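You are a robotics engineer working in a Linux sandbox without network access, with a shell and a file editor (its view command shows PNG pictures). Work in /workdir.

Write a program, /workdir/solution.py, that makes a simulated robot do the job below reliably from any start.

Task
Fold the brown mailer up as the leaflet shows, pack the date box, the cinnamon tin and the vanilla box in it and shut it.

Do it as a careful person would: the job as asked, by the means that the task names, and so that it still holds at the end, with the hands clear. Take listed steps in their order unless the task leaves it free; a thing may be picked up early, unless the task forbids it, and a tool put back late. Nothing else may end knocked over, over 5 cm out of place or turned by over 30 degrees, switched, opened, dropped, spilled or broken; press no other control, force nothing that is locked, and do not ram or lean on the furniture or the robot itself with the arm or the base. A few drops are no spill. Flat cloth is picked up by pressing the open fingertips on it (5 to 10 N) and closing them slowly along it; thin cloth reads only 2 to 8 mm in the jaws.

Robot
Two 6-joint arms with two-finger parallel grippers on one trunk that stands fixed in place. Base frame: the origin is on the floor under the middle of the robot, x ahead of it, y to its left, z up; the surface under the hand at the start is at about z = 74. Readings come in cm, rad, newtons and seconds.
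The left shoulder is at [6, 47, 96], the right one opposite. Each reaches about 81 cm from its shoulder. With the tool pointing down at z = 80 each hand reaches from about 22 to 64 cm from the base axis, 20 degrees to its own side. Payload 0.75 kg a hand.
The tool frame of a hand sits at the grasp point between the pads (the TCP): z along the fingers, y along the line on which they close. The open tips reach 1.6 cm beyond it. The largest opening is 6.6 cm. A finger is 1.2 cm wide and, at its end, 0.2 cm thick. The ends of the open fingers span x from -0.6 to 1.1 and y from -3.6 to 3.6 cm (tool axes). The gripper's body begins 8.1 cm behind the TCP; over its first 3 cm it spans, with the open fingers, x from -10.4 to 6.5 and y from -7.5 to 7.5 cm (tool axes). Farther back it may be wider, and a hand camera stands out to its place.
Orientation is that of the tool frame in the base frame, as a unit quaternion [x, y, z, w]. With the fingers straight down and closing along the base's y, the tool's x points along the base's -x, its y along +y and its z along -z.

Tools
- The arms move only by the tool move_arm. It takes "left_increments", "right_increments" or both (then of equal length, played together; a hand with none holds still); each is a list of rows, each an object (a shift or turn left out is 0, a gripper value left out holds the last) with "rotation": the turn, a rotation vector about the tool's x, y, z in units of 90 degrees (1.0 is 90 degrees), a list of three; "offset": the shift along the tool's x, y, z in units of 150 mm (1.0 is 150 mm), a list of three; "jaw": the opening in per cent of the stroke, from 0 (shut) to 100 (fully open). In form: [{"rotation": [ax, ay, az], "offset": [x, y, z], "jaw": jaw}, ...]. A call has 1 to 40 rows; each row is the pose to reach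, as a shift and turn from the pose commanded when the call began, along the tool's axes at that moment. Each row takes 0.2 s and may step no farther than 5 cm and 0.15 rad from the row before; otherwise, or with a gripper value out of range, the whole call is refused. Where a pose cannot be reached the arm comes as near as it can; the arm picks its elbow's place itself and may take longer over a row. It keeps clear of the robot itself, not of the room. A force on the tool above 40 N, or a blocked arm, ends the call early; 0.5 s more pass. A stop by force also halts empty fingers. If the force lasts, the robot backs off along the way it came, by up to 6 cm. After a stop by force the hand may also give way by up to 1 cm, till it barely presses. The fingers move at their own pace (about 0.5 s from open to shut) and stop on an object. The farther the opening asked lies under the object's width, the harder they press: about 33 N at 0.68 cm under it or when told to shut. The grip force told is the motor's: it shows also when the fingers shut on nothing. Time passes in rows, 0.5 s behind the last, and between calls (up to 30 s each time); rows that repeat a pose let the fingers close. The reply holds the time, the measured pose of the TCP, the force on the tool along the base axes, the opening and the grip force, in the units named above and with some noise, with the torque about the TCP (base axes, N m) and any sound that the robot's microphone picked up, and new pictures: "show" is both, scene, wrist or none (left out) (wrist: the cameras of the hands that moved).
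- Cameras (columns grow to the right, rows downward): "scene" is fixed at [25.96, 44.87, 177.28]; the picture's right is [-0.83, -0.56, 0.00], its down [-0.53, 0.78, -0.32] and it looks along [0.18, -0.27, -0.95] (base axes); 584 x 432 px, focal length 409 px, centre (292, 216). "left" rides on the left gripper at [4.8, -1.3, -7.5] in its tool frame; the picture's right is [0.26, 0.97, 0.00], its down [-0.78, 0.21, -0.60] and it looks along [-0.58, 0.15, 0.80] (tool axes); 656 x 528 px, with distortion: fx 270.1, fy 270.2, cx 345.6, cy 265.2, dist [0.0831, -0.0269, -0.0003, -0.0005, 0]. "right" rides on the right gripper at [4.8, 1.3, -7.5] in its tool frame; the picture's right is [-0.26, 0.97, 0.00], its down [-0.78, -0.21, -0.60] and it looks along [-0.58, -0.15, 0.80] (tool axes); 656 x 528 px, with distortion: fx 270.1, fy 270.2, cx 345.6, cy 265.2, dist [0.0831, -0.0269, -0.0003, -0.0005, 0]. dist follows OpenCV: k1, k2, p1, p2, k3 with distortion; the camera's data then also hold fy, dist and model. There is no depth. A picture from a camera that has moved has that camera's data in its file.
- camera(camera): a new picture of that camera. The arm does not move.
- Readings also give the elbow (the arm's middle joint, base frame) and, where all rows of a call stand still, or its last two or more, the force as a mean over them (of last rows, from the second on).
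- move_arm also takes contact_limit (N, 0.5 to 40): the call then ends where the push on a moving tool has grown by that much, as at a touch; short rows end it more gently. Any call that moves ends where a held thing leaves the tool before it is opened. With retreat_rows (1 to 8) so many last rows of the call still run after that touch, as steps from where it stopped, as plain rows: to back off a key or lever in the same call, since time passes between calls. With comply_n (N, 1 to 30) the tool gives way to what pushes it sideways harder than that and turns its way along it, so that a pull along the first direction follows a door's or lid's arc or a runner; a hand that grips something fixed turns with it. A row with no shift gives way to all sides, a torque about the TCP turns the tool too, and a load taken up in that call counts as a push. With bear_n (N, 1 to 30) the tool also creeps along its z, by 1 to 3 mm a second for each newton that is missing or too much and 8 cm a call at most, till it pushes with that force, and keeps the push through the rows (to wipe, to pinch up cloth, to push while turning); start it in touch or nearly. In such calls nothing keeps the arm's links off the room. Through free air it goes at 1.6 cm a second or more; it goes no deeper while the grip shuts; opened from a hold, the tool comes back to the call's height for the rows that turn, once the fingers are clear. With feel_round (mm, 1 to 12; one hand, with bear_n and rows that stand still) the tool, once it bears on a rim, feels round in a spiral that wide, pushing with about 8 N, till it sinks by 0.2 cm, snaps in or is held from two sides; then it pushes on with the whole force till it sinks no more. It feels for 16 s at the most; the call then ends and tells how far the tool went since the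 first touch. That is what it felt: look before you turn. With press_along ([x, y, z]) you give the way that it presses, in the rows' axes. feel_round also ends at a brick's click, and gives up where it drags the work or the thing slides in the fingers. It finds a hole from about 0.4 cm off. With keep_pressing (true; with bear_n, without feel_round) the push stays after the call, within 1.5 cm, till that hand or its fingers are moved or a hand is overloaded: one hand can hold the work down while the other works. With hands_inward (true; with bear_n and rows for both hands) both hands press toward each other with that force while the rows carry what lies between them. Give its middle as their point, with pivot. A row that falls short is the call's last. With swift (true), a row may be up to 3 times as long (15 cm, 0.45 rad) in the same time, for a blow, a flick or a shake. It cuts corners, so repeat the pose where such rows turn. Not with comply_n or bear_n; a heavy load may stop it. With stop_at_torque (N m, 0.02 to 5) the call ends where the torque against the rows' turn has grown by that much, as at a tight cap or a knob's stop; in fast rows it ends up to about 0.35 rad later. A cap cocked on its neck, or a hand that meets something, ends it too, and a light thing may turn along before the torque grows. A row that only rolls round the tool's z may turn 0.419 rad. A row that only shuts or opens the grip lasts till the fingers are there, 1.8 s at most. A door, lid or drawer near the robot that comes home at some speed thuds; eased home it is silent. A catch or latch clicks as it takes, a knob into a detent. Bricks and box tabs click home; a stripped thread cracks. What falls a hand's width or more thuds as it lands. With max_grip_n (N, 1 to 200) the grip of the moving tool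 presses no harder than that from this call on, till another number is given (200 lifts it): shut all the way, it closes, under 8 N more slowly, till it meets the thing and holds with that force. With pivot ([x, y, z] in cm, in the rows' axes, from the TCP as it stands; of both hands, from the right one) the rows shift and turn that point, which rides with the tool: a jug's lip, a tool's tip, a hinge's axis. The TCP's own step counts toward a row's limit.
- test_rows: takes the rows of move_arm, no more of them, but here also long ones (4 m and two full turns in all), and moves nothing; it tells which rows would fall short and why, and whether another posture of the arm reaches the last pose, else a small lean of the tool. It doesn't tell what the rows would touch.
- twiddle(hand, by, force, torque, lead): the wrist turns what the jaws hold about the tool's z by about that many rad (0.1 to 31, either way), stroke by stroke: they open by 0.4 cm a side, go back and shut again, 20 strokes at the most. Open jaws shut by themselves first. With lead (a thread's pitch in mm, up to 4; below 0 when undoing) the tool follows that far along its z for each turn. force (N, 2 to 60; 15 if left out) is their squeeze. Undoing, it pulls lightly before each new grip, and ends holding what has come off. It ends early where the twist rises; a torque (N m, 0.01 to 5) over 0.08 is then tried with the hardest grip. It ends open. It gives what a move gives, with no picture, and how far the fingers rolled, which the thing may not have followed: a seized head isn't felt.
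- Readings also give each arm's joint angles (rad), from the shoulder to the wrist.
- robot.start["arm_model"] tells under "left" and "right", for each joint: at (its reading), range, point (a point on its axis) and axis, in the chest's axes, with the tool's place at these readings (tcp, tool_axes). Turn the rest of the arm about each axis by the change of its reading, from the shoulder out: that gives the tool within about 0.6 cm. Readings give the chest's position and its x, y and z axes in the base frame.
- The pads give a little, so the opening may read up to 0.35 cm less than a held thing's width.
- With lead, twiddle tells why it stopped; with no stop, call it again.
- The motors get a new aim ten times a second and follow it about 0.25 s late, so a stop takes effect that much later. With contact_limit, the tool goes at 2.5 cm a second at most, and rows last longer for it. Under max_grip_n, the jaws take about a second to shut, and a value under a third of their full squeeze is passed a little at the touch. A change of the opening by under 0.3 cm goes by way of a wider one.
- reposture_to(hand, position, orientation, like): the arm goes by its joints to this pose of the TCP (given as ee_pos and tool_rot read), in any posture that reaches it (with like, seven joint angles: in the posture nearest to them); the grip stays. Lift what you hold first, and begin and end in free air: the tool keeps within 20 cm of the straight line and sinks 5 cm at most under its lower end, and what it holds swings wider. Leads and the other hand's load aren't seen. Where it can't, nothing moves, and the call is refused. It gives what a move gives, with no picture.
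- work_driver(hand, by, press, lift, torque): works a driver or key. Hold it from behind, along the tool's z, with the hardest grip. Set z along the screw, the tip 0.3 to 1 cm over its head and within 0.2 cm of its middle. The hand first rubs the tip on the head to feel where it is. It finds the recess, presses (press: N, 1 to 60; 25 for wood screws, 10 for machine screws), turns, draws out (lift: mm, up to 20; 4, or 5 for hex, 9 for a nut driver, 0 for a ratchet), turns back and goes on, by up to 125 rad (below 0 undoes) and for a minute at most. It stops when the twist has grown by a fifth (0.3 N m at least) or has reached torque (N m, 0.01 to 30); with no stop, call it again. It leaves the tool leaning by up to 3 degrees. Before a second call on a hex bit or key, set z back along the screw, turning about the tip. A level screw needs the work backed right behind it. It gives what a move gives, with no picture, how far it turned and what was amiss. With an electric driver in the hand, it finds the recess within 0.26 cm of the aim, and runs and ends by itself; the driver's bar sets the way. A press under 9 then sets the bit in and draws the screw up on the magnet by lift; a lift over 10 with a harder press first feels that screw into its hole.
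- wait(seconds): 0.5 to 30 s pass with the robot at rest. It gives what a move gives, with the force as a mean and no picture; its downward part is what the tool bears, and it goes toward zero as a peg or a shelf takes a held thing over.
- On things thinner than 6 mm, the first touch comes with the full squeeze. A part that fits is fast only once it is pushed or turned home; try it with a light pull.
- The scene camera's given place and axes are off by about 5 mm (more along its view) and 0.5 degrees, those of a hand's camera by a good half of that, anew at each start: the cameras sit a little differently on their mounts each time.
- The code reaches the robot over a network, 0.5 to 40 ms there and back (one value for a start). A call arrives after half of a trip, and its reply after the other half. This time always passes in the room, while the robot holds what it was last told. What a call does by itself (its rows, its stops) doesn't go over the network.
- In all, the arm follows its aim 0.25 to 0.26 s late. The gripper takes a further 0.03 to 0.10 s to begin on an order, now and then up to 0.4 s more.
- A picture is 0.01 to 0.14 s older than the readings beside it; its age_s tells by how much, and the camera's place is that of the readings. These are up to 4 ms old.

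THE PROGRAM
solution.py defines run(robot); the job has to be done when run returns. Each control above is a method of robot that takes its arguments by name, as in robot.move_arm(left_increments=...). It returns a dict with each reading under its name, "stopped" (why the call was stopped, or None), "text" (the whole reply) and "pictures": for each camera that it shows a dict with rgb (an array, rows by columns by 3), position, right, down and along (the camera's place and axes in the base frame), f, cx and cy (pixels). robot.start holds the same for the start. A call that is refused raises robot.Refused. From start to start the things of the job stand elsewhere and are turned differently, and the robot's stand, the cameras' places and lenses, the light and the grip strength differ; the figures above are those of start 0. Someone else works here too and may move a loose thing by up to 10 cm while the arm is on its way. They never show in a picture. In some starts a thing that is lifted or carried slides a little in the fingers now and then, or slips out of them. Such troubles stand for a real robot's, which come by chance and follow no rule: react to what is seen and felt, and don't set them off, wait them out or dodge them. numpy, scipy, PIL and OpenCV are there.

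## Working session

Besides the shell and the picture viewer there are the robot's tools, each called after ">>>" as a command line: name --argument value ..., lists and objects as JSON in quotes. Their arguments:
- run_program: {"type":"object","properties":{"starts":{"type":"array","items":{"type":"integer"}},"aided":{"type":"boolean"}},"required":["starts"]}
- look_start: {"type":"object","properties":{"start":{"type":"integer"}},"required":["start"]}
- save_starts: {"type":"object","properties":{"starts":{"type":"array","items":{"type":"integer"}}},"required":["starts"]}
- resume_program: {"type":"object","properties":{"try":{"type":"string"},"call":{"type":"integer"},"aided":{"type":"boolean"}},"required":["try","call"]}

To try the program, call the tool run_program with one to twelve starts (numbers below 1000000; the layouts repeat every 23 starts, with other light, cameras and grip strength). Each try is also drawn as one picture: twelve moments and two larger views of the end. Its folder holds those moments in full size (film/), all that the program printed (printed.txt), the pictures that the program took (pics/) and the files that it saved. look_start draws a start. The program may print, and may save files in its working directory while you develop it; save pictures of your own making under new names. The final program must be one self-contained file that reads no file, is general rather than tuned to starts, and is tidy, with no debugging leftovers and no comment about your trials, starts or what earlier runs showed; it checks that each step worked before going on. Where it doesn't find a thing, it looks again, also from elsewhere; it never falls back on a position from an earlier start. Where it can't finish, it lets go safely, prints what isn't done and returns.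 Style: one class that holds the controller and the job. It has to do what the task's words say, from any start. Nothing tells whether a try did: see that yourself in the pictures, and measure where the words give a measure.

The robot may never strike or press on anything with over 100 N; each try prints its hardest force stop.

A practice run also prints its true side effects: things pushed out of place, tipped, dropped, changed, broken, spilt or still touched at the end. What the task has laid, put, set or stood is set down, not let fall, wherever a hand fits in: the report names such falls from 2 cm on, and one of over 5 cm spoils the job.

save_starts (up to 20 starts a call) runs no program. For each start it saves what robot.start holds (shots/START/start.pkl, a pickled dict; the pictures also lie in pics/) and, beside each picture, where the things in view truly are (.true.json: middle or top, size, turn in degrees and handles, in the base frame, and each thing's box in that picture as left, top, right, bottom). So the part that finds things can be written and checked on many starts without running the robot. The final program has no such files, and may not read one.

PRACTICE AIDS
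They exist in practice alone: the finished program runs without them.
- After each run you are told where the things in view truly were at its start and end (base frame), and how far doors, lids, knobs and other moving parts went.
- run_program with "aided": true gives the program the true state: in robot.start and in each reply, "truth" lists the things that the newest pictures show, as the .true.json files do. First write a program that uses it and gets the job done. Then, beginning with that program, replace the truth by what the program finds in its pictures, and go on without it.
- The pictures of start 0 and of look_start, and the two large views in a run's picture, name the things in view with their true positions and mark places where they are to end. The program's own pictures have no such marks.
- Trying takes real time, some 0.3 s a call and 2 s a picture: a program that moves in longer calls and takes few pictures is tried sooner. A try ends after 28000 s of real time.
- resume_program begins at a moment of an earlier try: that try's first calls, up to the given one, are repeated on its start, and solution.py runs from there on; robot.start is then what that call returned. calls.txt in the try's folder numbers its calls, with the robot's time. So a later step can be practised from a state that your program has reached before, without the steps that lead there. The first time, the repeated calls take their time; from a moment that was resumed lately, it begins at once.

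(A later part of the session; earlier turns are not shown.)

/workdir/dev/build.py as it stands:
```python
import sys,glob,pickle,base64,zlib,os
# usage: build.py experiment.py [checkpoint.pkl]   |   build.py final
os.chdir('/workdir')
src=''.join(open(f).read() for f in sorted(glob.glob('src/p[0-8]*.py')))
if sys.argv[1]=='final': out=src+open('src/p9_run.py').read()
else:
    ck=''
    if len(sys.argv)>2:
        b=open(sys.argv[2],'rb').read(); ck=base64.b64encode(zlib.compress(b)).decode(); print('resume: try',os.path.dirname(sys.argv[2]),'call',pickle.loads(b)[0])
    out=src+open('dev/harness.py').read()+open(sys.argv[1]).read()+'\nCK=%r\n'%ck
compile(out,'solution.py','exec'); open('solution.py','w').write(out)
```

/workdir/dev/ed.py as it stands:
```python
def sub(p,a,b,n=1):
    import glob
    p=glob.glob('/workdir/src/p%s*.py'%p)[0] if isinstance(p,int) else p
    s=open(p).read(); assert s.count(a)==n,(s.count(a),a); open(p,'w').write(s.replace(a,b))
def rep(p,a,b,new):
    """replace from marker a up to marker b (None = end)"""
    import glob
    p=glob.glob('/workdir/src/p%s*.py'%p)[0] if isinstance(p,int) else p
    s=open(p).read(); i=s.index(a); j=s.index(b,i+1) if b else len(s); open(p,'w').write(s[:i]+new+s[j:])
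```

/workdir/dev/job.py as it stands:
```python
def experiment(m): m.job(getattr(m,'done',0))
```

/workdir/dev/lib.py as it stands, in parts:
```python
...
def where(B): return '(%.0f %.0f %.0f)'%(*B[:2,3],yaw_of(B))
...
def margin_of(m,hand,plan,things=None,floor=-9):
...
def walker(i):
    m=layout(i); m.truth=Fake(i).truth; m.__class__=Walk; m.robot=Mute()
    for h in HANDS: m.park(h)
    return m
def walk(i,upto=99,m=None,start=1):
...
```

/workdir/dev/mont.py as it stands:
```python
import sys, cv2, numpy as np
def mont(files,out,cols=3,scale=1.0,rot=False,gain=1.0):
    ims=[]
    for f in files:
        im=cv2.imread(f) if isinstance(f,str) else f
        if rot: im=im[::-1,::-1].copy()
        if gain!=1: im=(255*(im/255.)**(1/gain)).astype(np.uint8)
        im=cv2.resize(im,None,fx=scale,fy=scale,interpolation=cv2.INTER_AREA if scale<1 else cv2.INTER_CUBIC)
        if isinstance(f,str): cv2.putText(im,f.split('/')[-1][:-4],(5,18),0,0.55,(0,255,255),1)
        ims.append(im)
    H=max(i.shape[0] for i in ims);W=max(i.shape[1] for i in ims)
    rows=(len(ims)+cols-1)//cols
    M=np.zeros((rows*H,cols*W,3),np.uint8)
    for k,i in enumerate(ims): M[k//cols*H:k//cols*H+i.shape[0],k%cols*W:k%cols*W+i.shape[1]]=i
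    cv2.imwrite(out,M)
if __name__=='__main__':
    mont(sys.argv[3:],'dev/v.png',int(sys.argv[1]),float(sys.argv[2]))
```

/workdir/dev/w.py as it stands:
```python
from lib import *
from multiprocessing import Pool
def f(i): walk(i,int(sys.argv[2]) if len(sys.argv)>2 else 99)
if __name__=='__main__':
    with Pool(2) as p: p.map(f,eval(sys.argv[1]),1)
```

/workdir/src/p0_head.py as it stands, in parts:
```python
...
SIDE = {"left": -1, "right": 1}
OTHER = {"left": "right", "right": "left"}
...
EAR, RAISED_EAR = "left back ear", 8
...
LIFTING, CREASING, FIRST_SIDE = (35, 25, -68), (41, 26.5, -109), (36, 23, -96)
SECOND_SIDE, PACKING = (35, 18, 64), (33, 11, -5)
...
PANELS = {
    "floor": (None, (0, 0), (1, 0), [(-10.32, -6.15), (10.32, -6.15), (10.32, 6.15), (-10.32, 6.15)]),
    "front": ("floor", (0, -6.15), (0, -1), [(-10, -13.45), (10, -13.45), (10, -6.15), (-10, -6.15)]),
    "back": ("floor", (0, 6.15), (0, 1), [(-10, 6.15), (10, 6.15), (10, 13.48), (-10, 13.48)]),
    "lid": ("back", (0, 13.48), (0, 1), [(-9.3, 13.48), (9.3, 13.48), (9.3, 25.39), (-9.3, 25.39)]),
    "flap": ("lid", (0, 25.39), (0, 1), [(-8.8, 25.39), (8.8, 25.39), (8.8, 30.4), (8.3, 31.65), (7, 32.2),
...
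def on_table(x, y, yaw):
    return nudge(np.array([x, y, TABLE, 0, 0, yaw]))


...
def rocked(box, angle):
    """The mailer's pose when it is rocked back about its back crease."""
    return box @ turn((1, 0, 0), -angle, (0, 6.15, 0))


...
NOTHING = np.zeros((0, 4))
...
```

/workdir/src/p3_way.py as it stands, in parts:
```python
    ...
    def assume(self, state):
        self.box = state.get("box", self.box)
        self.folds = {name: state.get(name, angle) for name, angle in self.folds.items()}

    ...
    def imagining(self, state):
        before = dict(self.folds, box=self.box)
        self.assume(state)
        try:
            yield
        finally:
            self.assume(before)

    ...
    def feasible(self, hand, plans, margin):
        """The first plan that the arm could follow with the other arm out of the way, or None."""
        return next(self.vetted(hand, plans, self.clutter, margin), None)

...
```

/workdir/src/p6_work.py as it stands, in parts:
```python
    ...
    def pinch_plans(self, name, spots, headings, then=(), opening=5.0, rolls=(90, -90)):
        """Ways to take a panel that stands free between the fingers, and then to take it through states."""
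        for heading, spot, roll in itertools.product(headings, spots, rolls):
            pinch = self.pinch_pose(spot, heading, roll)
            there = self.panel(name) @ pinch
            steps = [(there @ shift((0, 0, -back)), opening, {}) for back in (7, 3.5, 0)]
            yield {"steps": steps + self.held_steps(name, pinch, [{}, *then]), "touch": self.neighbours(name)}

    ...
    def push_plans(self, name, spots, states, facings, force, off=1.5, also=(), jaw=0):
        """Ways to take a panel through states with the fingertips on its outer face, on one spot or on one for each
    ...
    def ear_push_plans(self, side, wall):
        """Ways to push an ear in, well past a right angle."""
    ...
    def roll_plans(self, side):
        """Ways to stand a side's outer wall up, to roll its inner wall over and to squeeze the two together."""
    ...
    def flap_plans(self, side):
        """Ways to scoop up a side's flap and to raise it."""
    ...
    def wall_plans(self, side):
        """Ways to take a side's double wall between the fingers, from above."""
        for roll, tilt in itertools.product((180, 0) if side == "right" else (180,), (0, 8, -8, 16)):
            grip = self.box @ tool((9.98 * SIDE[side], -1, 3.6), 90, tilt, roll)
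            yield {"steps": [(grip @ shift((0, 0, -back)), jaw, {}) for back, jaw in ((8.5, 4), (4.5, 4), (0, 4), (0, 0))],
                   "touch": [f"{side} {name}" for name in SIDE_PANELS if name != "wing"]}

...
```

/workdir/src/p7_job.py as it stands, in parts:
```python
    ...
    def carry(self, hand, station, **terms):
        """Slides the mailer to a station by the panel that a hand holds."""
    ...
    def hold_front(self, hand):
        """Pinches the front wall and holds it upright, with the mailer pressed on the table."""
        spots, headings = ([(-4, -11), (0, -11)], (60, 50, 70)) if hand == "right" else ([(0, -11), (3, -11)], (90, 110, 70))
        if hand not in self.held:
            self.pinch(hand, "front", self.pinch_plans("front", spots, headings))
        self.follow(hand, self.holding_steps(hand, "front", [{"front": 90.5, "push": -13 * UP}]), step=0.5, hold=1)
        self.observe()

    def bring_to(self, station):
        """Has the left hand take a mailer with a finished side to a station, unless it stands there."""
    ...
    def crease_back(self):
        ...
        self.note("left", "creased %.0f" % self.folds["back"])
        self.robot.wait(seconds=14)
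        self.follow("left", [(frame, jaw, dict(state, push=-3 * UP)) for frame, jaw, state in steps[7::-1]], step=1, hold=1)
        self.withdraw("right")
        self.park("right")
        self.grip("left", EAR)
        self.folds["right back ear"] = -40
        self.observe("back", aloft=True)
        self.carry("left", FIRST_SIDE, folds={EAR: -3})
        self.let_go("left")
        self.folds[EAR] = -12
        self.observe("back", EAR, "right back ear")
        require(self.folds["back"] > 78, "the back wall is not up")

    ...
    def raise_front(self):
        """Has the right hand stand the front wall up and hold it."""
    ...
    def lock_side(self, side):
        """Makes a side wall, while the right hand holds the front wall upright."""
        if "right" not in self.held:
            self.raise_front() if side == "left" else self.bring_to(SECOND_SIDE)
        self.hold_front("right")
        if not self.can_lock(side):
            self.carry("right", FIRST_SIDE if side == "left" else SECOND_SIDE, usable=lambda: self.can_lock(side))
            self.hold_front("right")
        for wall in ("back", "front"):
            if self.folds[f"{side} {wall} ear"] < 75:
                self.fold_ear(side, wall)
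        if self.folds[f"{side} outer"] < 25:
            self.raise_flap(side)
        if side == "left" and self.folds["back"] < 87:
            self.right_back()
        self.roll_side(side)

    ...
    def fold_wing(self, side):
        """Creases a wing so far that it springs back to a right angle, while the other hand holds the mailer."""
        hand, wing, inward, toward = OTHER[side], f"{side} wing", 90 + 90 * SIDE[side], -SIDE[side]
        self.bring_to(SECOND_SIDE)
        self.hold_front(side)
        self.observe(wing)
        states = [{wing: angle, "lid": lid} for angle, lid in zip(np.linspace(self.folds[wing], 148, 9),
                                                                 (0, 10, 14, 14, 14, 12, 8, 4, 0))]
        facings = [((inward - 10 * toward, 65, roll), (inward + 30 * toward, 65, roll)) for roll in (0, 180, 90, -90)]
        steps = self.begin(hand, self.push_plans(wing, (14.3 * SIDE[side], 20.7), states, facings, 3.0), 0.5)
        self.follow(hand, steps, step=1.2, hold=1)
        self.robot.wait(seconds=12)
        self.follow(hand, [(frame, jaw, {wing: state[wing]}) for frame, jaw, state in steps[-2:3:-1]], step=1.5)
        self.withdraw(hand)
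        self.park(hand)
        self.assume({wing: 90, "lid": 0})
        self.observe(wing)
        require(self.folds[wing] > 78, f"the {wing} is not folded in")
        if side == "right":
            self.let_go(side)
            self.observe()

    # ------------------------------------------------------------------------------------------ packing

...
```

```bash
cd /workdir/dev; cat > e.py <<'EOF'
from ed import *
sub(7,'''        if "right" not in self.held:
            self.raise_front() if side == "left" else self.bring_to(SECOND_SIDE)
''','''        if side == "right":
            self.bring_to(SECOND_SIDE)
        elif "right" not in self.held:
            self.raise_front()
''')
sub(7,'self.carry("left", FIRST_SIDE, folds={EAR: -3})','self.carry("left", FIRST_SIDE, folds={EAR: -3}, usable=self.can_rock)')
EOF
python3 e.py && time OMP_NUM_THREADS=1 python3 w.py "range(23)"
```

```text
 0 (35 30 -91) | (34 27 -102) 1s | (34 27 -102) 2s | (35 18 64) 2s | 4 0s | 5 1s | (33 11 -5) 1s | 7 0s | 8 0s | 9 1s
 1 (35 20 -80) | (36 23 -96) 1s | (36 23 -96) 2s | (35 20 64) 5s | 4 0s | 5 0s | (33 11 -5) 1s | 7 0s | 8 0s | 9 1s
 2 (40 23 -66) | (36 23 -96) 1s | (36 23 -96) 3s | (35 20 64) 7s | 4 0s | 5 1s | (33 11 -5) 1s | 7 1s | 8 0s | 9 1s
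 3 (28 23 -86) | (36 23 -96) 1s | (36 23 -96) 3s | (35 18 64) 5s | 4 0s | 5 1s | (33 11 -5) 1s | 7 1s | 8 0s | 9 1s
 4 (31 14 -74) | (36 23 -96) 2s | (36 23 -90) 3s | (35 16 64) 5s | 4 0s | 5 1s | (33 11 -5) 1s | 7 1s | 8 0s | 9 1s
 5 (36 29 -66) | (36 23 -102) 1s | (36 23 -102) 3s | (35 20 64) 5s | 4 0s | 5 1s | (33 11 -5) 1s | 7 0s | 8 1s | 9 1s
 7 (27 32 -93) | (38 28 -96) 1s | (38 28 -96) 2s | (35 18 64) 2s | 4 0s | 5 1s | (33 11 -5) 1s | 7 0s | 8 1s | 9 1s
 6 (40 24 -69) | (36 23 -96) 1s | (36 23 -96) 2s | (35 20 64) 6s | 4 0s | 5 1s | (33 11 -5) 1s | 7 0s | 8 1s | 9 1s
 8 (32 18 -90) | (36 23 -96) 1s | (36 23 -96) 2s | (35 20 64) 4s | 4 0s | 5 1s | (33 11 -5) 1s | 7 1s | 8 0s | 9 1s
 9 (38 32 -92) | (36 27 -96) 1s | (36 27 -96) 2s | (35 20 64) 6s | 4 1s | 5 1s | (33 11 -5) 2s | 7 1s | 8 0s | 9 2s
10 (44 27 -57) | (36 23 -96) 4s | (36 23 -96) 2s | (35 20 64) 5s | 4 0s | 5 1s | (33 11 -5) 1s | 7 0s | 8 1s | 9 1s
11 (32 25 -60) | (36 24 -96) 2s | (36 24 -96) 8s | (35 20 64) 6s | 4 1s | 5 1s | (33 11 -5) 1s | 7 1s | 8 0s | 9 1s
12 (34 25 -87) | (36 23 -96) 1s | (36 23 -96) 3s | (35 20 64) 6s | 4 0s | 5 1s | (33 11 -5) 1s | 7 0s | 8 1s | 9 1s
13 (38 11 -59) | (36 23 -96) 2s | (36 23 -96) 3s | (35 20 64) 7s | 4 0s | 5 0s | (33 11 -5) 1s | 7 0s | 8 0s | 9 1s
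14 (34 20 -79) | (36 23 -96) 1s | (36 23 -96) 2s | (35 20 64) 4s | 4 0s | 5 1s | (33 11 -5) 1s | 7 1s | 8 0s | 9 1s
16 (34 32 -114) | (36 25 -102) 2s | (36 25 -102) 2s | (35 18 64) 2s | 4 0s | 5 1s | (33 11 -5) 1s | 7 1s | 8 0s | 9 1s
15 (44 28 -32) | (36 23 -96) 4s | (36 23 -96) 2s | (35 20 64) 5s | 4 0s | 5 1s | (33 11 -5) 1s | 7 1s | 8 0s | 9 1s
17 (38 22 -66) | (36 23 -96) 1s | (36 23 -96) 2s | (35 20 64) 6s | 4 1s | 5 1s | (33 11 -5) 2s | 7 1s | 8 0s | 9 1s
18 (34 29 -57) | (36 23 -96) 1s | (36 23 -96) 2s | (35 20 64) 4s | 4 0s | 5 1s | (33 11 -5) 1s | 7 0s | 8 0s | 9 1s
19 (38 29 -90) | (36 26 -96) 2s | (36 26 -96) 2s | (35 20 64) 4s | 4 0s | 5 1s | (33 11 -5) 1s | 7 0s | 8 0s | 9 1s
20 (41 30 -54) | (36 23 -96) 4s | (36 23 -96) 2s | (35 20 64) 5s | 4 0s | 5 1s | (33 11 -5) 1s | 7 1s | 8 0s | 9 1s
21 (50 31 6) | (36 27 -96) 2s | (36 27 -96) 2s | (35 20 64) 5s | 4 0s | 5 1s | (33 11 -5) 1s | 7 0s | 8 0s | 9 1s
22 (33 22 -86) | (36 23 -96) 1s | (36 23 -96) 2s | (35 20 64) 5s | 4 0s | 5 1s | (33 11 -5) 1s | 7 1s | 8 0s | 9 1s
real	2m36.414s
user	5m3.724s
sys	0m0.537s
```

```bash
cd /workdir/dev; cat > map2.py <<'EOF'
from lib import *
M=walker(1); M.clutter=NOTHING
def second(p):
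    m=M; flat=on_table(p[0],p[1],np.radians(p[2])); m.locked=['left']
    m.assume({**{n:0 for n in PANELS},'box':flat,'back':90,'front':90,EAR:90,'left front ear':90,'left outer':90,'left top':80,'left inner':100,'right back ear':-15})
    if not m.feasible('right',m.pinch_plans("front",[(-4, -11), (0, -11)], (60, 50, 70)),0.8): return 'R'
    if not m.feasible('left',m.wall_plans('left'),-0.5): return 'W'
    if not m.feasible('left',m.ear_push_plans('right','back'),-0.7): return 'b'
    m.assume({'right back ear':90})
    if not m.feasible('left',m.ear_push_plans('right','front'),-0.7): return 'f'
    m.assume({'right front ear':90})
    with m.imagining({'box':rocked(flat,11),'front':82}):
        if not m.feasible('left',m.flap_plans('right'),0.3): return 's'
    m.assume({'right outer':42})
    if not m.feasible('left',m.roll_plans('right'),-0.5): return 'r'
    m.assume({'right outer':90,'right top':80,'right inner':100})
    for side in ('right','left'):
        hand, wing, inward, toward = OTHER[side], f"{side} wing", 90 + 90 * SIDE[side], -SIDE[side]
        states = [{wing: angle, "lid": lid} for angle, lid in zip(np.linspace(0, 148, 9),(0, 10, 14, 14, 14, 12, 8, 4, 0))]
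        facings = [((inward - 10 * toward, 65, roll), (inward + 30 * toward, 65, roll)) for roll in (0, 180, 90, -90)]
        if not m.feasible(hand,m.push_plans(wing, (14.3 * SIDE[side], 20.7), states, facings, 3.0), 0.5): return side[0].upper()+''if 0 else {'right':'1','left':'2'}[side]
        m.assume({wing:90})
    if not m.feasible('left',m.pinch_plans("front",[(0, -11), (3, -11)], (90, 110, 70)),0.8): return 'L'
    return '.'
if __name__=='__main__':
    X=range(31,42,2); Y=range(26,11,-2); W=range(48,81,8)
    pts=[(x,y,w) for w in W for y in Y for x in X]
    R={p:second(p) for p in pts}
    print('    '+'  '.join('%-6d'%w for w in W))
    for y in Y: print('%2d  '%y+'  '.join(''.join(R[x,y,w] for x in X) for w in W))
EOF
OMP_NUM_THREADS=1 python3 map2.py; cd ..; python3 dev/build.py dev/job.py
```

```text
    48      56      64      72      80    
26  2RRRRR  2RRRRR  .RRRRR  RRRRRR  RRRRRR
24  222fRR  ...RRR  ...RRR  .RRRRR  RRRRRR
22  222fff  .....R  ....RR  ...RRR  ..RRRR
20  ...fff  ....ff  ......  .....R  ...RRR
18  ...fff  ....ff  ......  .....W  .....R
16  ..ffff  ....fW  .....W  ....WW  ....WW
14  ..fffW  ....WW  ....WW  ...WWW  ...WWW
12  ..fWWW  ...WWW  ..WWWW  ..WWWW  ..WWWW
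```

```bash
cd /workdir/dev; cat > t3.py <<'EOF'
from lib import *
m=walk(1,3); m.bring_to(SECOND_SIDE); m.hold_front('right'); print(where(m.box),{k:round(v) for k,v in m.folds.items() if v})
for w in ('back','front'):
    print(w,[np.round(margin_of(m,'left',p,m.clutter),2) for p in m.ear_push_plans('right',w)]); m.assume({f'right {w} ear':90})
with m.imagining({"box": rocked(m.box, 11), "front": 82}): print([np.round(margin_of(m,'left',p,m.clutter),2) for p in m.flap_plans('right')])
m.assume({'right outer':42}); print([np.round(margin_of(m,'left',p,m.clutter),2) for p in m.roll_plans('right')])
EOF
OMP_NUM_THREADS=1 python3 t3.py | sed 's/array//g'
```

```text
 1 (35 20 -80) | (36 23 -96) 1s | (36 23 -96) 3s
(35 20 64) {'front': 90, 'back': 88, 'left front ear': 90, 'left back ear': 90, 'left outer': 90, 'left top': 80, 'left inner': 100, 'right back ear': -15}
back [([0.37, 0.47]), ([-0.09,  0.49]), ([-0.54,  0.56]), ([-1.02,  0.56])]
front [([-1.83,  0.39]), ([0.83, 0.37])]
[([-9.  , -0.03]), ([0.81, 0.35]), ([-9.  ,  0.01]), ([0.31, 0.13]), ([-9.  , -0.05]), ([0.7 , 0.27]), ([-9.  , -0.03]), ([1.47, 0.35]), ([-9.  ,  0.01]), ([0.31, 0.13]), ([-9.  , -0.05]), ([1.77, 0.37])]
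[([-9.  , -0.14]), ([1.25, 0.43]), ([-9.  , -0.16]), ([2.15, 0.33]), ([-9.  , -0.19]), ([0.81, 0.1 ]), ([-9.  , -0.14]), ([1.68, 0.44]), ([-9.  , -0.16]), ([1.24, 0.29]), ([-9.  , -0.19]), ([0.  , 0.06]), ([-9.  , -0.14]), ([0.3 , 0.42]), ([-9.  , -0.16]), ([1.9 , 0.35]), ([-9.  , -0.19]), ([1.62, 0.14])]
```

>>> run_program --starts '[28,26,23,50]' --aided true

```text
start 28: the program ran to its end; ended at 241 s after 170 calls; force stops 0; side effects: none; picture: runs/062_start28/film.png
truly, at the start (base frame, cm): brown mailer middle [36.3, 28.6, 74.1], turned -66.0 degrees; date box middle [59.5, -12.3, 76.4], turned 81.0 degrees; brown mailer inside top [36.7, 28.8, 74.3], turned -66.0 degrees; cinnamon tin middle [51.0, -11.4, 76.4], turned 84.0 degrees; vanilla box middle [43.4, -10.7, 76.4], turned 87.0 degrees; brown mailer back wall middle [45.3, 32.5, 74.1], turned to -0.0 degrees (shut 90.0, open 0.0); brown mailer right back ear middle [50.3, 20.8, 74.1], turned to 0.0 degrees (shut 90.0, open 0.0); brown mailer right outer wall middle [41.9, 15.8, 74.1], turned to 0.0 degrees (shut 90.0, open 0.0); brown mailer right wall top middle [43.5, 12.1, 74.1], turned to 0.0 degrees (shut 90.0, open 0.0); brown mailer lid middle [54.1, 36.4, 74.1], turned to -0.0 degrees (shut 90.0, open 0.0); brown mailer front wall middle [27.3, 24.7, 74.1], turned to 0.0 degrees (shut 90.0, open 0.0); brown mailer right lid wing middle [58.9, 25.4, 74.1], turned to 0.0 degrees (shut 90.0, open 0.0); brown mailer right front ear middle [32.5, 13.1, 74.1], turned to -0.0 degrees (shut 90.0, open 0.0); brown mailer left back ear middle [40.1, 44.2, 74.1], turned to 0.0 degrees (shut 90.0, open 0.0); brown mailer right inner wall middle [45.1, 8.5, 74.1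], turned to 0.0 degrees (shut 90.0, open 0.0); brown mailer left outer wall middle [30.7, 41.5, 74.1], turned to 0.0 degrees (shut 90.0, open 0.0)
truly, at the end (base frame, cm): brown mailer middle [37.9, 23.7, 74.1], turned -95.0 degrees; date box middle [59.4, -12.5, 76.4], turned 84.0 degrees; brown mailer inside top [38.3, 23.7, 74.3], turned -95.0 degrees; cinnamon tin middle [51.0, -12.2, 76.4], turned 88.0 degrees; vanilla box middle [43.3, -11.8, 76.4], turned 91.0 degrees; brown mailer left lid wing middle [44.6, 35.1, 87.4], turned to 2.2 degrees (shut 90.0, open 0.0); brown mailer left inner wall middle [39.9, 45.6, 74.3], turned to 0.0 degrees (shut 90.0, open 0.0); brown mailer left wall top middle [39.5, 41.7, 74.2], turned to 1.0 degrees (shut 90.0, open 0.0); brown mailer left front ear middle [29.4, 37.3, 74.3], turned to 1.3 degrees (shut 90.0, open 0.0); brown mailer left outer wall middle [39.1, 37.7, 74.2], turned to 0.4 degrees (shut 90.0, open 0.0); brown mailer left back ear middle [45.8, 35.7, 77.7], turned to -15.9 degrees (shut 90.0, open 0.0); red napkin middle [60.3, 71.3, 77.5]; brown mailer tuck flap middle [43.2, 23.3, 96.7], turned to -0.0 degrees (shut 90.0, open 0.0); brown mailer lid middle [43.6, 23.2, 87.4], turned to 1.4 degrees (shut 90.0, open 0.0); blue tea towel middle [65.6, 74.4, 75.9]
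truly, parts that move: brown mailer back wall turns from 90 (shut) to 0 (open) degrees: -0 at the start, -0 to 92.5 on the way, 91.1 at the end; brown mailer right back ear turns from 90 (shut) to 0 (open) degrees: 0 at the start, -72.5 to 1.2 on the way, -41.3 at the end; brown mailer right outer wall turns from 90 (shut) to 0 (open) degrees: 0 at the start, -5.5 to 1.5 on the way, -2.2 at the end; brown mailer right wall top turns from 90 (shut) to 0 (open) degrees: 0 at the start, -1.3 to 1.5 on the way, -0.5 at the end; brown mailer lid turns from 90 (shut) to 0 (open) degrees: -0 at the start, -0.3 to 1.5 on the way, 1.4 at the end; brown mailer front wall turns from 90 (shut) to 0 (open) degrees: 0 at the start, 0 to 1 on the way, 0.8 at the end; brown mailer right lid wing turns from 90 (shut) to 0 (open) degrees: 0 at the start, 0 to 0.8 on the way, 0.8 at the end; brown mailer right front ear turns from 90 (shut) to 0 (open) degrees: -0 at the start, -0 to 1.3 on the way, 1 at the end
!! [125] t=182 the left wall locked: it found no way there; nothing moved (lock_side>raise_front>rock_back>pinch_ear>fetch>touch_down>travel>swing>f>call>_answer)
!! [135] t=196 the left wall locked: it found no way there; nothing moved (lock_side>raise_front>rock_back>pinch_ear>fetch>touch_down>travel>swing>f>call>_answer)
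!! [145] t=211 the left wall locked: it found no way there; nothing moved (lock_side>raise_front>rock_back>pinch_ear>fetch>touch_down>travel>swing>f>call>_answer)
!! [155] t=225 the left wall locked: it found no way there; nothing moved (lock_side>raise_front>rock_back>pinch_ear>fetch>touch_down>travel>swing>f>call>_answer)
!! [165] t=240 the left wall locked: it found no way there; nothing moved (lock_side>raise_front>rock_back>pinch_ear>fetch>touch_down>travel>swing>f>call>_answer)
enough

start 26: the program ran to its end; ended at 376 s after 194 calls; force stops 0; side effects: kit box front is still touched; picture: runs/062_start26/film.png
truly, at the start (base frame, cm): brown mailer middle [27.9, 23.3, 74.1], turned -86.0 degrees; date box middle [44.2, -33.7, 76.4], turned -3.0 degrees; brown mailer inside top [28.3, 23.3, 74.3], turned -86.0 degrees; cinnamon tin middle [44.2, -25.2, 76.4], turned 0.0 degrees; vanilla box middle [44.2, -17.5, 76.4], turned 3.0 degrees; goods board middle [44.2, -25.7, 74.8], turned 0.0 degrees; brown mailer right back ear middle [38.3, 11.2, 74.1], turned to 0.0 degrees (shut 90.0, open 0.0); brown mailer right outer wall middle [28.8, 9.3, 74.1], turned to 0.0 degrees (shut 90.0, open 0.0); brown mailer right wall top middle [29.0, 5.3, 74.1], turned to 0.0 degrees (shut 90.0, open 0.0); brown mailer right inner wall middle [29.3, 1.4, 74.1], turned to 0.0 degrees (shut 90.0, open 0.0); brown mailer right lid wing middle [48.0, 12.6, 74.1], turned to 0.0 degrees (shut 90.0, open 0.0); brown mailer back wall middle [37.7, 23.9, 74.1], turned to -0.0 degrees (shut 90.0, open 0.0); brown mailer right front ear middle [19.0, 9.9, 74.1], turned to -0.0 degrees (shut 90.0, open 0.0); brown mailer lid middle [47.3, 24.5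, 74.1], turned to -0.0 degrees (shut 90.0, open 0.0); brown mailer front wall middle [18.1, 22.6, 74.1], turned to 0.0 degrees (shut 90.0, open 0.0); brown mailer left back ear middle [36.7, 36.6, 74.1], turned to 0.0 degrees (shut 90.0, open 0.0)
truly, at the end (base frame, cm): brown mailer middle [40.0, 20.7, 74.1], turned -82.0 degrees; date box middle [44.2, -33.7, 76.4], turned -3.0 degrees; brown mailer inside top [40.4, 20.7, 74.3], turned -82.0 degrees; cinnamon tin middle [44.2, -25.2, 76.4], turned 0.0 degrees; vanilla box middle [44.2, -17.5, 76.4], turned 3.0 degrees; brown mailer right front ear middle [35.6, 7.2, 77.7], turned to 0.7 degrees (shut 90.0, open 0.0); brown mailer front wall middle [33.8, 19.8, 77.8], turned to 88.7 degrees (shut 90.0, open 0.0); brown mailer right outer wall middle [41.9, 6.8, 74.2], turned to 0.5 degrees (shut 90.0, open 0.0); brown mailer right wall top middle [42.4, 2.9, 74.2], turned to -0.2 degrees (shut 90.0, open 0.0); brown mailer right back ear middle [48.6, 9.2, 77.7], turned to -19.1 degrees (shut 90.0, open 0.0); brown mailer right lid wing middle [47.4, 9.7, 87.5], turned to 0.8 degrees (shut 90.0, open 0.0); brown mailer back wall middle [46.0, 21.5, 77.8], turned to 90.7 degrees (shut 90.0, open 0.0); brown mailer right inner wall middle [43.0, -1.0, 74.2], turned to -0.2 degrees (shut 90.0, open 0.0); brown mailer lid middle [45.8, 21.5, 87.4], turned to 1.3 degrees (shut 90.0, open 0.0); brown mailer left front ear middle [32.1, 32.5, 77.7], turned to 1.1 degrees (shut 90.0, open 0.0); brown mailer left back ear middle [41.9, 31.7, 77.6], turned to 76.4 degrees (shut 90.0, open 0.0)
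truly, parts that move: brown mailer right back ear turns from 90 (shut) to 0 (open) degrees: 0 at the start, -73.5 to 1 on the way, -19.1 at the end; brown mailer right outer wall turns from 90 (shut) to 0 (open) degrees: 0 at the start, -6.1 to 1.3 on the way, 0.5 at the end; brown mailer right wall top turns from 90 (shut) to 0 (open) degrees: 0 at the start, -1.1 to 0.7 on the way, -0.2 at the end; brown mailer right inner wall turns from 90 (shut) to 0 (open) degrees: 0 at the start, -0.8 to 1.1 on the way, -0.2 at the end; brown mailer right lid wing turns from 90 (shut) to 0 (open) degrees: 0 at the start, 0 to 1 on the way, 0.8 at the end; brown mailer back wall turns from 90 (shut) to 0 (open) degrees: -0 at the start, -0.2 to 154.3 on the way, 90.7 at the end; brown mailer right front ear turns from 90 (shut) to 0 (open) degrees: -0 at the start, -0 to 1 on the way, 0.7 at the end; brown mailer lid turns from 90 (shut) to 0 (open) degrees: -0 at the start, -0.3 to 4 on the way, 1.3 at the end
!! [166] t=255 the left wall locked: the left back ear is not in (lock_side>fold_ear)
!! [173] t=262 the left wall locked: the mailer has no clear way (lock_side>carry)
!! [180] t=300 the left wall locked: the mailer has no clear way (lock_side>carry)
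!! [187] t=338 the left wall locked: the mailer has no clear way (lock_side>carry)
!! [194] t=376 the left wall locked: the mailer has no clear way (lock_side>carry)
enough

start 23: the program ran to its end; ended at 333 s after 215 calls; force stops 0; side effects: kit box front is still touched; picture: runs/062_start23/film.png
truly, at the start (base frame, cm): brown mailer middle [35.3, 30.4, 74.1], turned -91.0 degrees; date box middle [36.7, -4.6, 76.4], turned -166.0 degrees; brown mailer inside top [35.7, 30.4, 74.3], turned -91.0 degrees; cinnamon tin middle [39.3, -12.7, 76.4], turned -162.0 degrees; vanilla box middle [41.6, -20.0, 76.4], turned -159.0 degrees; brown mailer right outer wall middle [35.2, 16.4, 74.1], turned to 0.0 degrees (shut 90.0, open 0.0); brown mailer right wall top middle [35.1, 12.4, 74.1], turned to 0.0 degrees (shut 90.0, open 0.0); brown mailer right back ear middle [44.8, 17.5, 74.1], turned to 0.0 degrees (shut 90.0, open 0.0); brown mailer right front ear middle [25.5, 17.8, 74.1], turned to -0.0 degrees (shut 90.0, open 0.0); brown mailer back wall middle [45.1, 30.3, 74.1], turned to -0.0 degrees (shut 90.0, open 0.0); brown mailer right inner wall middle [35.1, 8.5, 74.1], turned to 0.0 degrees (shut 90.0, open 0.0); brown mailer front wall middle [25.6, 30.5, 74.1], turned to 0.0 degrees (shut 90.0, open 0.0); brown mailer right lid wing middle [54.6, 18.2, 74.1], turned to 0.0 degrees (shut 90.0, open 0.0); brown mailer lid middle [54.8, 30.2, 74.1], turned to -0.0 degrees (shut 90.0, open 0.0); brown mailer left outer wall middle [35.5, 44.4, 74.1], turned to 0.0 degrees (shut 90.0, open 0.0); brown mailer left back ear middle [45.2, 43.0, 74.1], turned to 0.0 degrees (shut 90.0, open 0.0)
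truly, at the end (base frame, cm): brown mailer middle [38.1, 27.7, 74.2], turned -87.0 degrees; date box middle [36.7, -4.6, 76.4], turned -166.0 degrees; brown mailer inside top [38.5, 27.7, 74.3], turned -87.0 degrees; cinnamon tin middle [39.3, -12.7, 76.4], turned -162.0 degrees; vanilla box middle [41.6, -20.0, 76.4], turned -159.0 degrees; brown mailer right front ear middle [32.6, 14.7, 77.7], turned to 0.9 degrees (shut 90.0, open 0.0); brown mailer front wall middle [32.0, 27.5, 77.8], turned to 90.8 degrees (shut 90.0, open 0.0); brown mailer right outer wall middle [38.7, 13.7, 74.2], turned to 0.9 degrees (shut 90.0, open 0.0); brown mailer right wall top middle [38.8, 9.8, 74.3], turned to 0.2 degrees (shut 90.0, open 0.0); brown mailer right back ear middle [46.3, 15.5, 77.4], turned to -18.2 degrees (shut 90.0, open 0.0); brown mailer right inner wall middle [39.0, 5.8, 74.4], turned to 0.1 degrees (shut 90.0, open 0.0); brown mailer back wall middle [44.9, 28.0, 77.8], turned to 79.4 degrees (shut 90.0, open 0.0); brown mailer right lid wing middle [47.1, 16.2, 87.2], turned to 1.1 degrees (shut 90.0, open 0.0); brown mailer lid middle [46.6, 28.1, 87.2], turned to 0.7 degrees (shut 90.0, open 0.0); brown mailer left front ear middle [33.8, 39.0, 77.6], turned to 58.7 degrees (shut 90.0, open 0.0); brown mailer left back ear middle [41.7, 37.9, 78.1], turned to 90.6 degrees (shut 90.0, open 0.0)
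truly, parts that move: brown mailer right outer wall turns from 90 (shut) to 0 (open) degrees: 0 at the start, -5.6 to 1.4 on the way, 0.9 at the end; brown mailer right wall top turns from 90 (shut) to 0 (open) degrees: 0 at the start, -1.1 to 0.7 on the way, 0.2 at the end; brown mailer right back ear turns from 90 (shut) to 0 (open) degrees: 0 at the start, -72.2 to 1.1 on the way, -18.2 at the end; brown mailer right front ear turns from 90 (shut) to 0 (open) degrees: -0 at the start, -0 to 1.2 on the way, 0.9 at the end; brown mailer back wall turns from 90 (shut) to 0 (open) degrees: -0 at the start, -0.5 to 95 on the way, 79.4 at the end; brown mailer right inner wall turns from 90 (shut) to 0 (open) degrees: 0 at the start, -0.8 to 0.9 on the way, 0.1 at the end; brown mailer front wall turns from 90 (shut) to 0 (open) degrees: 0 at the start, 0 to 90.9 on the way, 90.8 at the end; brown mailer right lid wing turns from 90 (shut) to 0 (open) degrees: 0 at the start, 0 to 1.3 on the way, 1.1 at the end
!! [126] t=182 the left wall locked: it found no way there; nothing moved (lock_side>raise_front>rock_back>pinch_ear>fetch>touch_down>travel>swing>f>call>_answer)
!! [136] t=196 the left wall locked: it found no way there; nothing moved (lock_side>raise_front>rock_back>pinch_ear>fetch>touch_down>travel>swing>f>call>_answer)
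!! [146] t=211 the left wall locked: it found no way there; nothing moved (lock_side>raise_front>rock_back>pinch_ear>fetch>touch_down>travel>swing>f>call>_answer)
!! [156] t=225 the left wall locked: it found no way there; nothing moved (lock_side>raise_front>rock_back>pinch_ear>fetch>touch_down>travel>swing>f>call>_answer)
!! [211] t=333 the left wall locked: the left front ear is not in (lock_side>fold_ear)
enough

start 50: the program ran to its end; ended at 511 s after 307 calls; force stops 0; side effects: kit box front is still touched; picture: runs/062_start50/film.png
truly, at the start (base frame, cm): brown mailer middle [30.7, 14.4, 74.1], turned -74.0 degrees; date box middle [40.5, -32.4, 76.4], turned -62.0 degrees; brown mailer inside top [31.1, 14.5, 74.3], turned -74.0 degrees; cinnamon tin middle [47.7, -28.0, 76.4], turned -59.0 degrees; vanilla box middle [54.3, -24.0, 76.4], turned -56.0 degrees; goods board middle [47.3, -28.3, 74.8], turned -59.0 degrees; brown mailer right outer wall middle [34.5, 0.9, 74.1], turned to 0.0 degrees (shut 90.0, open 0.0); brown mailer right back ear middle [43.5, 4.7, 74.1], turned to 0.0 degrees (shut 90.0, open 0.0); brown mailer back wall middle [40.2, 17.1, 74.1], turned to -0.0 degrees (shut 90.0, open 0.0); brown mailer right wall top middle [35.6, -2.9, 74.1], turned to 0.0 degrees (shut 90.0, open 0.0); brown mailer right front ear middle [24.9, -0.5, 74.1], turned to -0.0 degrees (shut 90.0, open 0.0); brown mailer front wall middle [21.3, 11.8, 74.1], turned to 0.0 degrees (shut 90.0, open 0.0); brown mailer right inner wall middle [36.6, -6.7, 74.1], turned to 0.0 degrees (shut 90.0, open 0.0); brown mailer right lid wing middle [52.7, 8.1, 74.1], turned to 0.0 degrees (shut 90.0, open 0.0); brown mailer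 lid middle [49.5, 19.6, 74.1], turned to -0.0 degrees (shut 90.0, open 0.0); brown mailer left outer wall middle [27.0, 27.9, 74.1], turned to 0.0 degrees (shut 90.0, open 0.0)
truly, at the end (base frame, cm): brown mailer middle [36.2, 22.4, 74.1], turned -92.0 degrees; date box middle [40.5, -32.4, 76.4], turned -62.0 degrees; brown mailer inside top [36.6, 22.4, 74.3], turned -92.0 degrees; cinnamon tin middle [47.7, -28.0, 76.4], turned -59.0 degrees; vanilla box middle [54.3, -24.0, 76.4], turned -56.0 degrees; brown mailer right front ear middle [29.7, 9.8, 77.7], turned to 0.8 degrees (shut 90.0, open 0.0); brown mailer front wall middle [30.0, 22.6, 77.8], turned to 89.2 degrees (shut 90.0, open 0.0); brown mailer right outer wall middle [35.8, 8.4, 74.2], turned to 0.2 degrees (shut 90.0, open 0.0); brown mailer right wall top middle [35.7, 4.4, 74.2], turned to 0.2 degrees (shut 90.0, open 0.0); brown mailer right back ear middle [42.7, 9.5, 77.7], turned to -15.3 degrees (shut 90.0, open 0.0); brown mailer right lid wing middle [41.8, 10.3, 87.5], turned to 0.9 degrees (shut 90.0, open 0.0); brown mailer right inner wall middle [35.5, 0.5, 74.2], turned to 0.0 degrees (shut 90.0, open 0.0); brown mailer back wall middle [42.4, 22.2, 77.8], turned to 90.3 degrees (shut 90.0, open 0.0); brown mailer lid middle [42.2, 22.2, 87.4], turned to 1.0 degrees (shut 90.0, open 0.0); brown mailer left front ear middle [33.1, 32.5, 77.7], turned to 89.9 degrees (shut 90.0, open 0.0); brown mailer left back ear middle [39.9, 32.4, 77.7], turned to 88.0 degrees (shut 90.0, open 0.0)
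truly, parts that move: brown mailer right outer wall turns from 90 (shut) to 0 (open) degrees: 0 at the start, -5 to 1.8 on the way, 0.2 at the end; brown mailer right back ear turns from 90 (shut) to 0 (open) degrees: 0 at the start, -71.7 to 1.4 on the way, -15.3 at the end; brown mailer back wall turns from 90 (shut) to 0 (open) degrees: -0 at the start, -0.4 to 160.2 on the way, 90.3 at the end; brown mailer right wall top turns from 90 (shut) to 0 (open) degrees: 0 at the start, -1.3 to 2.1 on the way, 0.2 at the end; brown mailer right front ear turns from 90 (shut) to 0 (open) degrees: -0 at the start, -0 to 1.2 on the way, 0.8 at the end; brown mailer front wall turns from 90 (shut) to 0 (open) degrees: 0 at the start, 0 to 92.2 on the way, 89.2 at the end; brown mailer right inner wall turns from 90 (shut) to 0 (open) degrees: 0 at the start, -1 to 0.2 on the way, 0 at the end; brown mailer right lid wing turns from 90 (shut) to 0 (open) degrees: 0 at the start, 0 to 1.3 on the way, 0.9 at the end
!! [242] t=396 the left wall locked: the left hand cannot get to its work (lock_side>roll_side>begin)
!! [273] t=457 the left wall locked: the left wall is not locked (lock_side>roll_side)
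!! [290] t=486 the left wall locked: the left hand cannot get to its work (lock_side>roll_side>begin)
!! [300] t=502 the left wall locked: the left hand cannot get to its work (lock_side>roll_side>begin)
!! [307] t=511 the left wall locked: the mailer has no clear way (lock_side>carry)
enough
```

```bash
cd /workdir; for r in 28 26 23 50; do echo == $r; grep -v "^==\|touch_down\| begin " runs/062_start$r/log.txt | cut -c1-190 | awk '!s[substr($0,10)]++' | sed -n 4,40p; done
```

```text
== 28
   [87] scoop_ear (36.1 28.2 -67) moved [0.2 0.  0. ] [0. 0. 0.]   ERR [-0.1  0.  -0.1] [0. 0. 0.] Lbackear 16 not 22
   [100] crease_back (41.4 27.2 -106) moved [-0.8  0.2  0.1] [0. 0. 3.] back=88
   [110] creased 170 l tip [-10.7   1.8   2.9] err [-0.1  0.2  0.6] F [ 0.1 -0.9 29.4] w 0.31
   [116] crease_back (41.8 26.6 -105) moved [0.4 0.5 0.6] [ 1. -3.  0.] back=93
   [124] crease_back (37.5 23.6 -95) moved [-0.9  1.4  0. ] [0. 0. 7.] back=93 Lbackear=-14 Rbackear=-44
   [133] recover (37.5 23.6 -95) moved [0. 0. 0.] [0. 0. 0.] back=93 Lbackear=-15 Rbackear=-47
== 26
   [91] scoop_ear (27.8 22.8 -86) moved [ 0.4 -0.2  0. ] [0. 0. 0.]   ERR [ 0.1  0.  -0.1] [0. 0. 0.] Lbackear 16 not 24
   [105] crease_back (40.7 28.0 -111) moved [-1.3 -0.8  0.3] [-2.  0. -2.] back=90  ERR [ 0.2 -0.1  0.2] [-2.  0.  0.] 
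   [114] creased 176 l tip [-10.7   1.8   2.9] err [-0.1  0.5  1. ] F [ 1.9 -2.7 32. ] w 0.42
   [120] crease_back (42.0 27.2 -104) moved [0.3 1.5 0.7] [-1. -3.  6.] back=94  ERR [-0.1  0.   0.1] [-1.  0.  0.] Lbackear -5 not 2 Lwing 10 not 0
   [128] crease_back (36.5 22.6 -93) moved [0.3 0.6 0. ] [0. 0. 3.] back=95 Lbackear=-13 Rbackear=-41  ERR [0. 0. 0.] [1. 0. 0.] Lwing 10 not 0
   [138] rock_back (37.1 21.9 -89) moved [0.7 0.6 0. ] [0. 0. 5.]   ERR [ 0.1  0.  -0.1] [0. 0. 0.] Lbackear 11 not 16 Lwing 10 not 0
   [140] rock_back (41.1 21.6 -81) moved [0.4 1.4 1.5] [ 4. -6.  4.] back=78  ERR [0.  0.2 0. ] [0. 0. 0.] Lwing 10 not 0
   [152] raise_front (39.6 21.2 -80) moved [0.1 0.1 0. ] [0. 0. 1.] back=75 Lbackear=3 Rbackear=-18
   [154] hold_front (39.6 21.2 -80) moved [0. 0. 0.] [0. 0. 0.] 
   [166] fold_ear (40.4 20.7 -84) moved [0.6 0.7 0. ] [ 0.  0. -4.] back=86 Lbackear=18  ERR [-0.1  0.   0. ] [0. 0. 0.] back 91 not 86 Lbackear 76 not 18
!! [166] t=255 the left wall locked: the left back ear is not in (lock_side>fold_ear)
   [170] recover (40.4 20.7 -84) moved [0. 0. 0.] [0. 0. 0.] front=89 back=92 Lbackear=17 Rbackear=-18  ERR [-0.1  0.   0. ] [0. 0. 0.] Lbackear 76 not 17
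   [173] hold_front (40.2 20.7 -83) moved [ 0.  -0.2  0. ] [0. 0. 1.]   ERR [ 0.  -0.1  0. ] [0. 0. 0.] Lbackear 76 not 17
!! [173] t=262 the left wall locked: the mailer has no clear way (lock_side>carry)
   [177] recover (40.2 20.7 -82) moved [0. 0. 0.] [0. 0. 1.] front=85 back=93 Lbackear=17 Rbackear=-19  ERR [0.  0.1 0. ] [0. 0. 0.] Lbackear 76 not 17
   [180] hold_front (40.0 20.7 -82) moved [ 0.  -0.1  0. ] [0. 0. 0.]   ERR [0. 0. 0.] [0. 0. 0.] Lbackear 76 not 17
!! [180] t=300 the left wall locked: the mailer has no clear way (lock_side>carry)
   [184] recover (40.0 20.7 -82) moved [0. 0. 0.] [0. 0. 0.] front=90 back=92 Lbackear=15 Rbackear=-20  ERR [0.1 0.  0. ] [0. 0. 0.] Lbackear 76 not 15
   [187] hold_front (40.0 20.7 -82) moved [0. 0. 0.] [0. 0. 0.]   ERR [0.1 0.  0. ] [0. 0. 0.] Lbackear 76 not 15
!! [187] t=338 the left wall locked: the mailer has no clear way (lock_side>carry)
   [191] recover (40.0 20.7 -82) moved [0. 0. 0.] [0. 0. 0.] front=88 back=92 Lbackear=17 Rbackear=-20  ERR [0. 0. 0.] [0. 0. 0.] Lbackear 76 not 17
   [194] hold_front (40.0 20.7 -82) moved [-0.1 -0.1  0. ] [0. 0. 0.]   ERR [-0.1 -0.1  0. ] [0. 0. 0.] Lbackear 76 not 17
!! [194] t=376 the left wall locked: the mailer has no clear way (lock_side>carry)
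== 23
   [87] scoop_ear (35.5 30.6 -90) moved [0.2 0.  0. ] [0. 0. 0.]   ERR [ 0.1 -0.1 -0.1] [0. 0. 0.] Lbackear 17 not 23
   [101] crease_back (41.3 29.0 -116) moved [-1.5 -0.4  0.3] [-2.  0. -1.] back=91  ERR [ 0.2 -0.1  0.2] [-3.  0.  0.] 
   [110] creased 170 l tip [-10.8   1.7   2.9] err [-0.1  0.3  0.9] F [ 0.4 -1.3 29.1] w 0.34
   [117] crease_back (41.9 27.9 -110) moved [0.7 1.  0.8] [-2. -3.  6.] back=95  ERR [ 0.2 -0.1  0.1] [-2.  0.  0.] Lbackear -5 not 1 Lwing 5 not 0
   [125] crease_back (37.0 28.4 -92) moved [0.5 1.  0. ] [0. 0. 4.] back=95 Lbackear=-13 Rbackear=-38  ERR [0.1 0.  0. ] [0. 0. 0.] Lwing 5 not 0
   [134] recover (37.0 28.4 -92) moved [0. 0. 0.] [0. 0. 0.] back=95 Lbackear=-13 Rbackear=-40  ERR [0.1 0.  0. ] [0. 0. 0.] Lwing 5 not 0
   [144] recover (37.0 28.4 -92) moved [0. 0. 0.] [0. 0. 0.] back=95 Lbackear=-13 Rbackear=-42  ERR [0.1 0.  0. ] [0. 0. 0.] Lwing 5 not 0
   [174] rock_back (37.4 27.9 -89) moved [0.5 0.4 0.2] [ 1. -1.  2.]   ERR [0.1 0.  0. ] [1. 0. 0.] Lwing 5 not 0
   [176] rock_back (40.0 28.1 -87) moved [-0.2  0.4  0.5] [ 3. -3.  0.] back=78  ERR [ 0.   0.1 -0.1] [0. 0. 0.] Lwing 5 not 0
   [189] raise_front (38.1 28.1 -87) moved [-0.2 -0.2  0. ] [0. 0. 1.] back=72 Lbackear=3 Rbackear=-15  ERR [ 0.1 -0.2 -0.3] [2. 0. 0.] 
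   [191] hold_front (38.1 28.0 -86) moved [0. 0. 0.] [0. 0. 0.] 
   [199] fold_ear (38.1 28.0 -87) moved [0. 0. 0.] [0. 0. 0.] back=80 Lbackear=92
   [204] left hand out of reach, approached as far as the arm can: row 1 (row 1: the arm would meet the robot's body; short by 1.1 cm and 0.017 rad)
   [211] fold_ear (38.1 28.0 -87) moved [0. 0. 0.] [0. 0. 0.] Lfrontear=61
!! [211] t=333 the left wall locked: the left front ear is not in (lock_side>fold_ear)
== 50
   [86] scoop_ear (30.6 14.0 -74) moved [ 0.6 -0.2  0. ] [0. 0. 0.]   ERR [ 0.1  0.  -0.1] [0. 0. 0.] Lbackear 14 not 20
   [99] crease_back (41.5 25.6 -105) moved [-0.7  0.3  0. ] [0. 0. 4.] back=88  ERR [ 0.   0.1 -0.1] [0. 0. 0.] Lbackear -5 not 0
   [108] creased 170 l tip [-10.7   1.8   3. ] err [-0.1  0.3  0.7] F [-0.3 -0.4 28.8] w 0.3
   [114] crease_back (41.7 25.6 -105) moved [-0.1  0.2  0.8] [ 2. -3. -1.] back=92  ERR [-0.2  0.  -0.1] [2. 1. 0.] 
   [122] crease_back (36.8 22.4 -93) moved [0.5 0.9 0. ] [0. 0. 3.] back=92 Lbackear=-15 Rbackear=-39
   [139] fetch (36.3 22.0 -95) moved [-0.6  0.3  0. ] [0. 0. 1.] 
   [156] fetch (36.2 21.8 -95) moved [-0.3  0.1  0. ] [0. 0. 1.] 
   [172] fetch (36.2 21.6 -96) moved [-0.1  0.2  0. ] [0. 0. 0.] 
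   [182] rock_back (38.7 20.0 -80) moved [1.4 2.6 0.3] [-1. -1. 15.]   ERR [ 0.  -0.1  0.1] [-1.  0.  0.] Lbackear 0 not 16
   [184] rock_back (42.5 20.5 -75) moved [0.2 1.2 1.6] [ 1. -5.  2.] back=75
   [197] raise_front (40.7 19.8 -75) moved [0. 0. 0.] [0. 0. 1.] back=75 Lbackear=-0 Rbackear=-17
   [199] hold_front (40.7 20.0 -75) moved [-0.1  0.   0. ] [0. 0. 0.] 
   [210] fold_ear (41.0 19.9 -75) moved [0.1 0.2 0. ] [ 0.  0. -1.] back=83 Lbackear=92
   [221] fold_ear (41.1 19.8 -76) moved [0.1 0.1 0. ] [ 0.  0. -1.] Lfrontear=97
   [223] raise_flap (40.9 19.4 -77) moved [ 0.3 -0.4 -0.2] [2. 1. 0.]   ERR [-0.1  0.1 -0.3] [3. 0. 0.] 
   [234] raise_flap (41.2 19.2 -77) moved [ 0.6 -0.1  0. ] [0. 0. 0.] Louter=42
   [242] right_back (40.9 19.5 -75) moved [-0.3 -0.2  0. ] [0. 0. 2.] back=94
!! [242] t=396 the left wall locked: the left hand cannot get to its work (lock_side>roll_side>begin)
   [246] recover (41.0 19.6 -75) moved [0. 0. 0.] [0. 0. 0.] front=92 back=93 Lfrontear=96 Lbackear=96 Louter=42 Rbackear=-15  ERR [ 0.   0.  -0.1] [0. 0. 0.] Lbackear 90 not 96
   [249] hold_front (41.0 19.6 -75) moved [0. 0. 0.] [0. 0. 0.]   ERR [ 0.   0.  -0.1] [0. 0. 0.] Lbackear 90 not 96
   [252] hold_front (38.0 25.1 -103) moved [-0.1  0.   0. ] [ 0.  0. -1.]   ERR [ 0.  -0.1  0. ] [0. 0. 0.] Lbackear 90 not 96
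   [261] left hand out of reach, approached as far as the arm can: row 1 (row 1: the arm can't take that pose from this posture; short by 0.9 cm and 0.052 rad)
   [262] left hand out of reach, approached as far as the arm can: row 1 (row 1: the arm can't take that pose from this posture; short by 0.6 cm and 0.052 rad)
   [263] left hand out of reach, approached as far as the arm can: row 1 (row 1: the arm can't take that pose from this posture; short by 0.7 cm and 0.052 rad)
   [264] left hand out of reach, approached as far as the arm can: row 1 (row 1: the arm can't take that pose from this posture; short by 0.5 cm and 0.052 rad)
   [268] rolled: clicks 0 l tip [-10.1  -0.4   4. ] err [0.  0.6 0.4] F [ 3.   1.8 -1.2] w 0.78
   [273] roll_side (38.1 25.4 -102) moved [-0.3  0.   0. ] [0. 0. 0.] back=82 Louter=50 Ltop=85 Linner=17  ERR [-0.2 -0.1 -0.1] [0. 0. 0.] Lfrontear 90 not 96 Linner 72 not 17
!! [273] t=457 the left wall locked: the left wall is not locked (lock_side>roll_side)
   [277] recover (38.1 25.1 -103) moved [0.2 0.1 0. ] [0. 0. 0.] front=89 back=82 Lfrontear=91 Lbackear=98 Louter=47 Ltop=86 Linner=19 Rbackear=-17  ERR [ 0.   0.  -0.1] [0. 0. 0.] Linner 72
   [280] hold_front (38.0 25.1 -103) moved [ 0.  -0.1  0. ] [0. 0. 0.]   ERR [ 0.1 -0.1 -0.1] [0. 0. 0.] Linner 72 not 19
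   [290] right_back (37.8 25.5 -101) moved [-0.3 -0.4  0. ] [0. 0. 2.] back=92  ERR [ 0.  -0.1  0. ] [0. 0. 0.] Lbackear 88 not 98
!! [290] t=486 the left wall locked: the left hand cannot get to its work (lock_side>roll_side>begin)
   [294] recover (37.8 25.5 -101) moved [0. 0. 0.] [0. 0. 0.] front=89 back=92 Lfrontear=94 Lbackear=93 Louter=46 Ltop=86 Linner=19 Rbackear=-16  ERR [ 0.  -0.1  0. ] [0. 0. 0.] Lbackear 88 
   [297] hold_front (37.8 25.5 -101) moved [0. 0. 0.] [0. 0. 0.]   ERR [ 0.  -0.1  0. ] [0. 0. 0.] Lbackear 88 not 93
   [300] hold_front (36.0 22.7 -91) moved [0.3 0.  0. ] [ 0.  0. -1.]   ERR [ 0.  -0.1 -0.1] [0. 0. 0.] Lbackear 88 not 93
!! [300] t=502 the left wall locked: the left hand cannot get to its work (lock_side>roll_side>begin)
   [304] recover (36.0 22.7 -91) moved [0. 0. 0.] [0. 0. 0.] front=89 back=91 Lfrontear=88 Lbackear=-10 Louter=47 Ltop=85 Linner=18 Rbackear=-15  ERR [-0.1 -0.1 -0.1] [0. 0. 0.] Lbackear 88 
```

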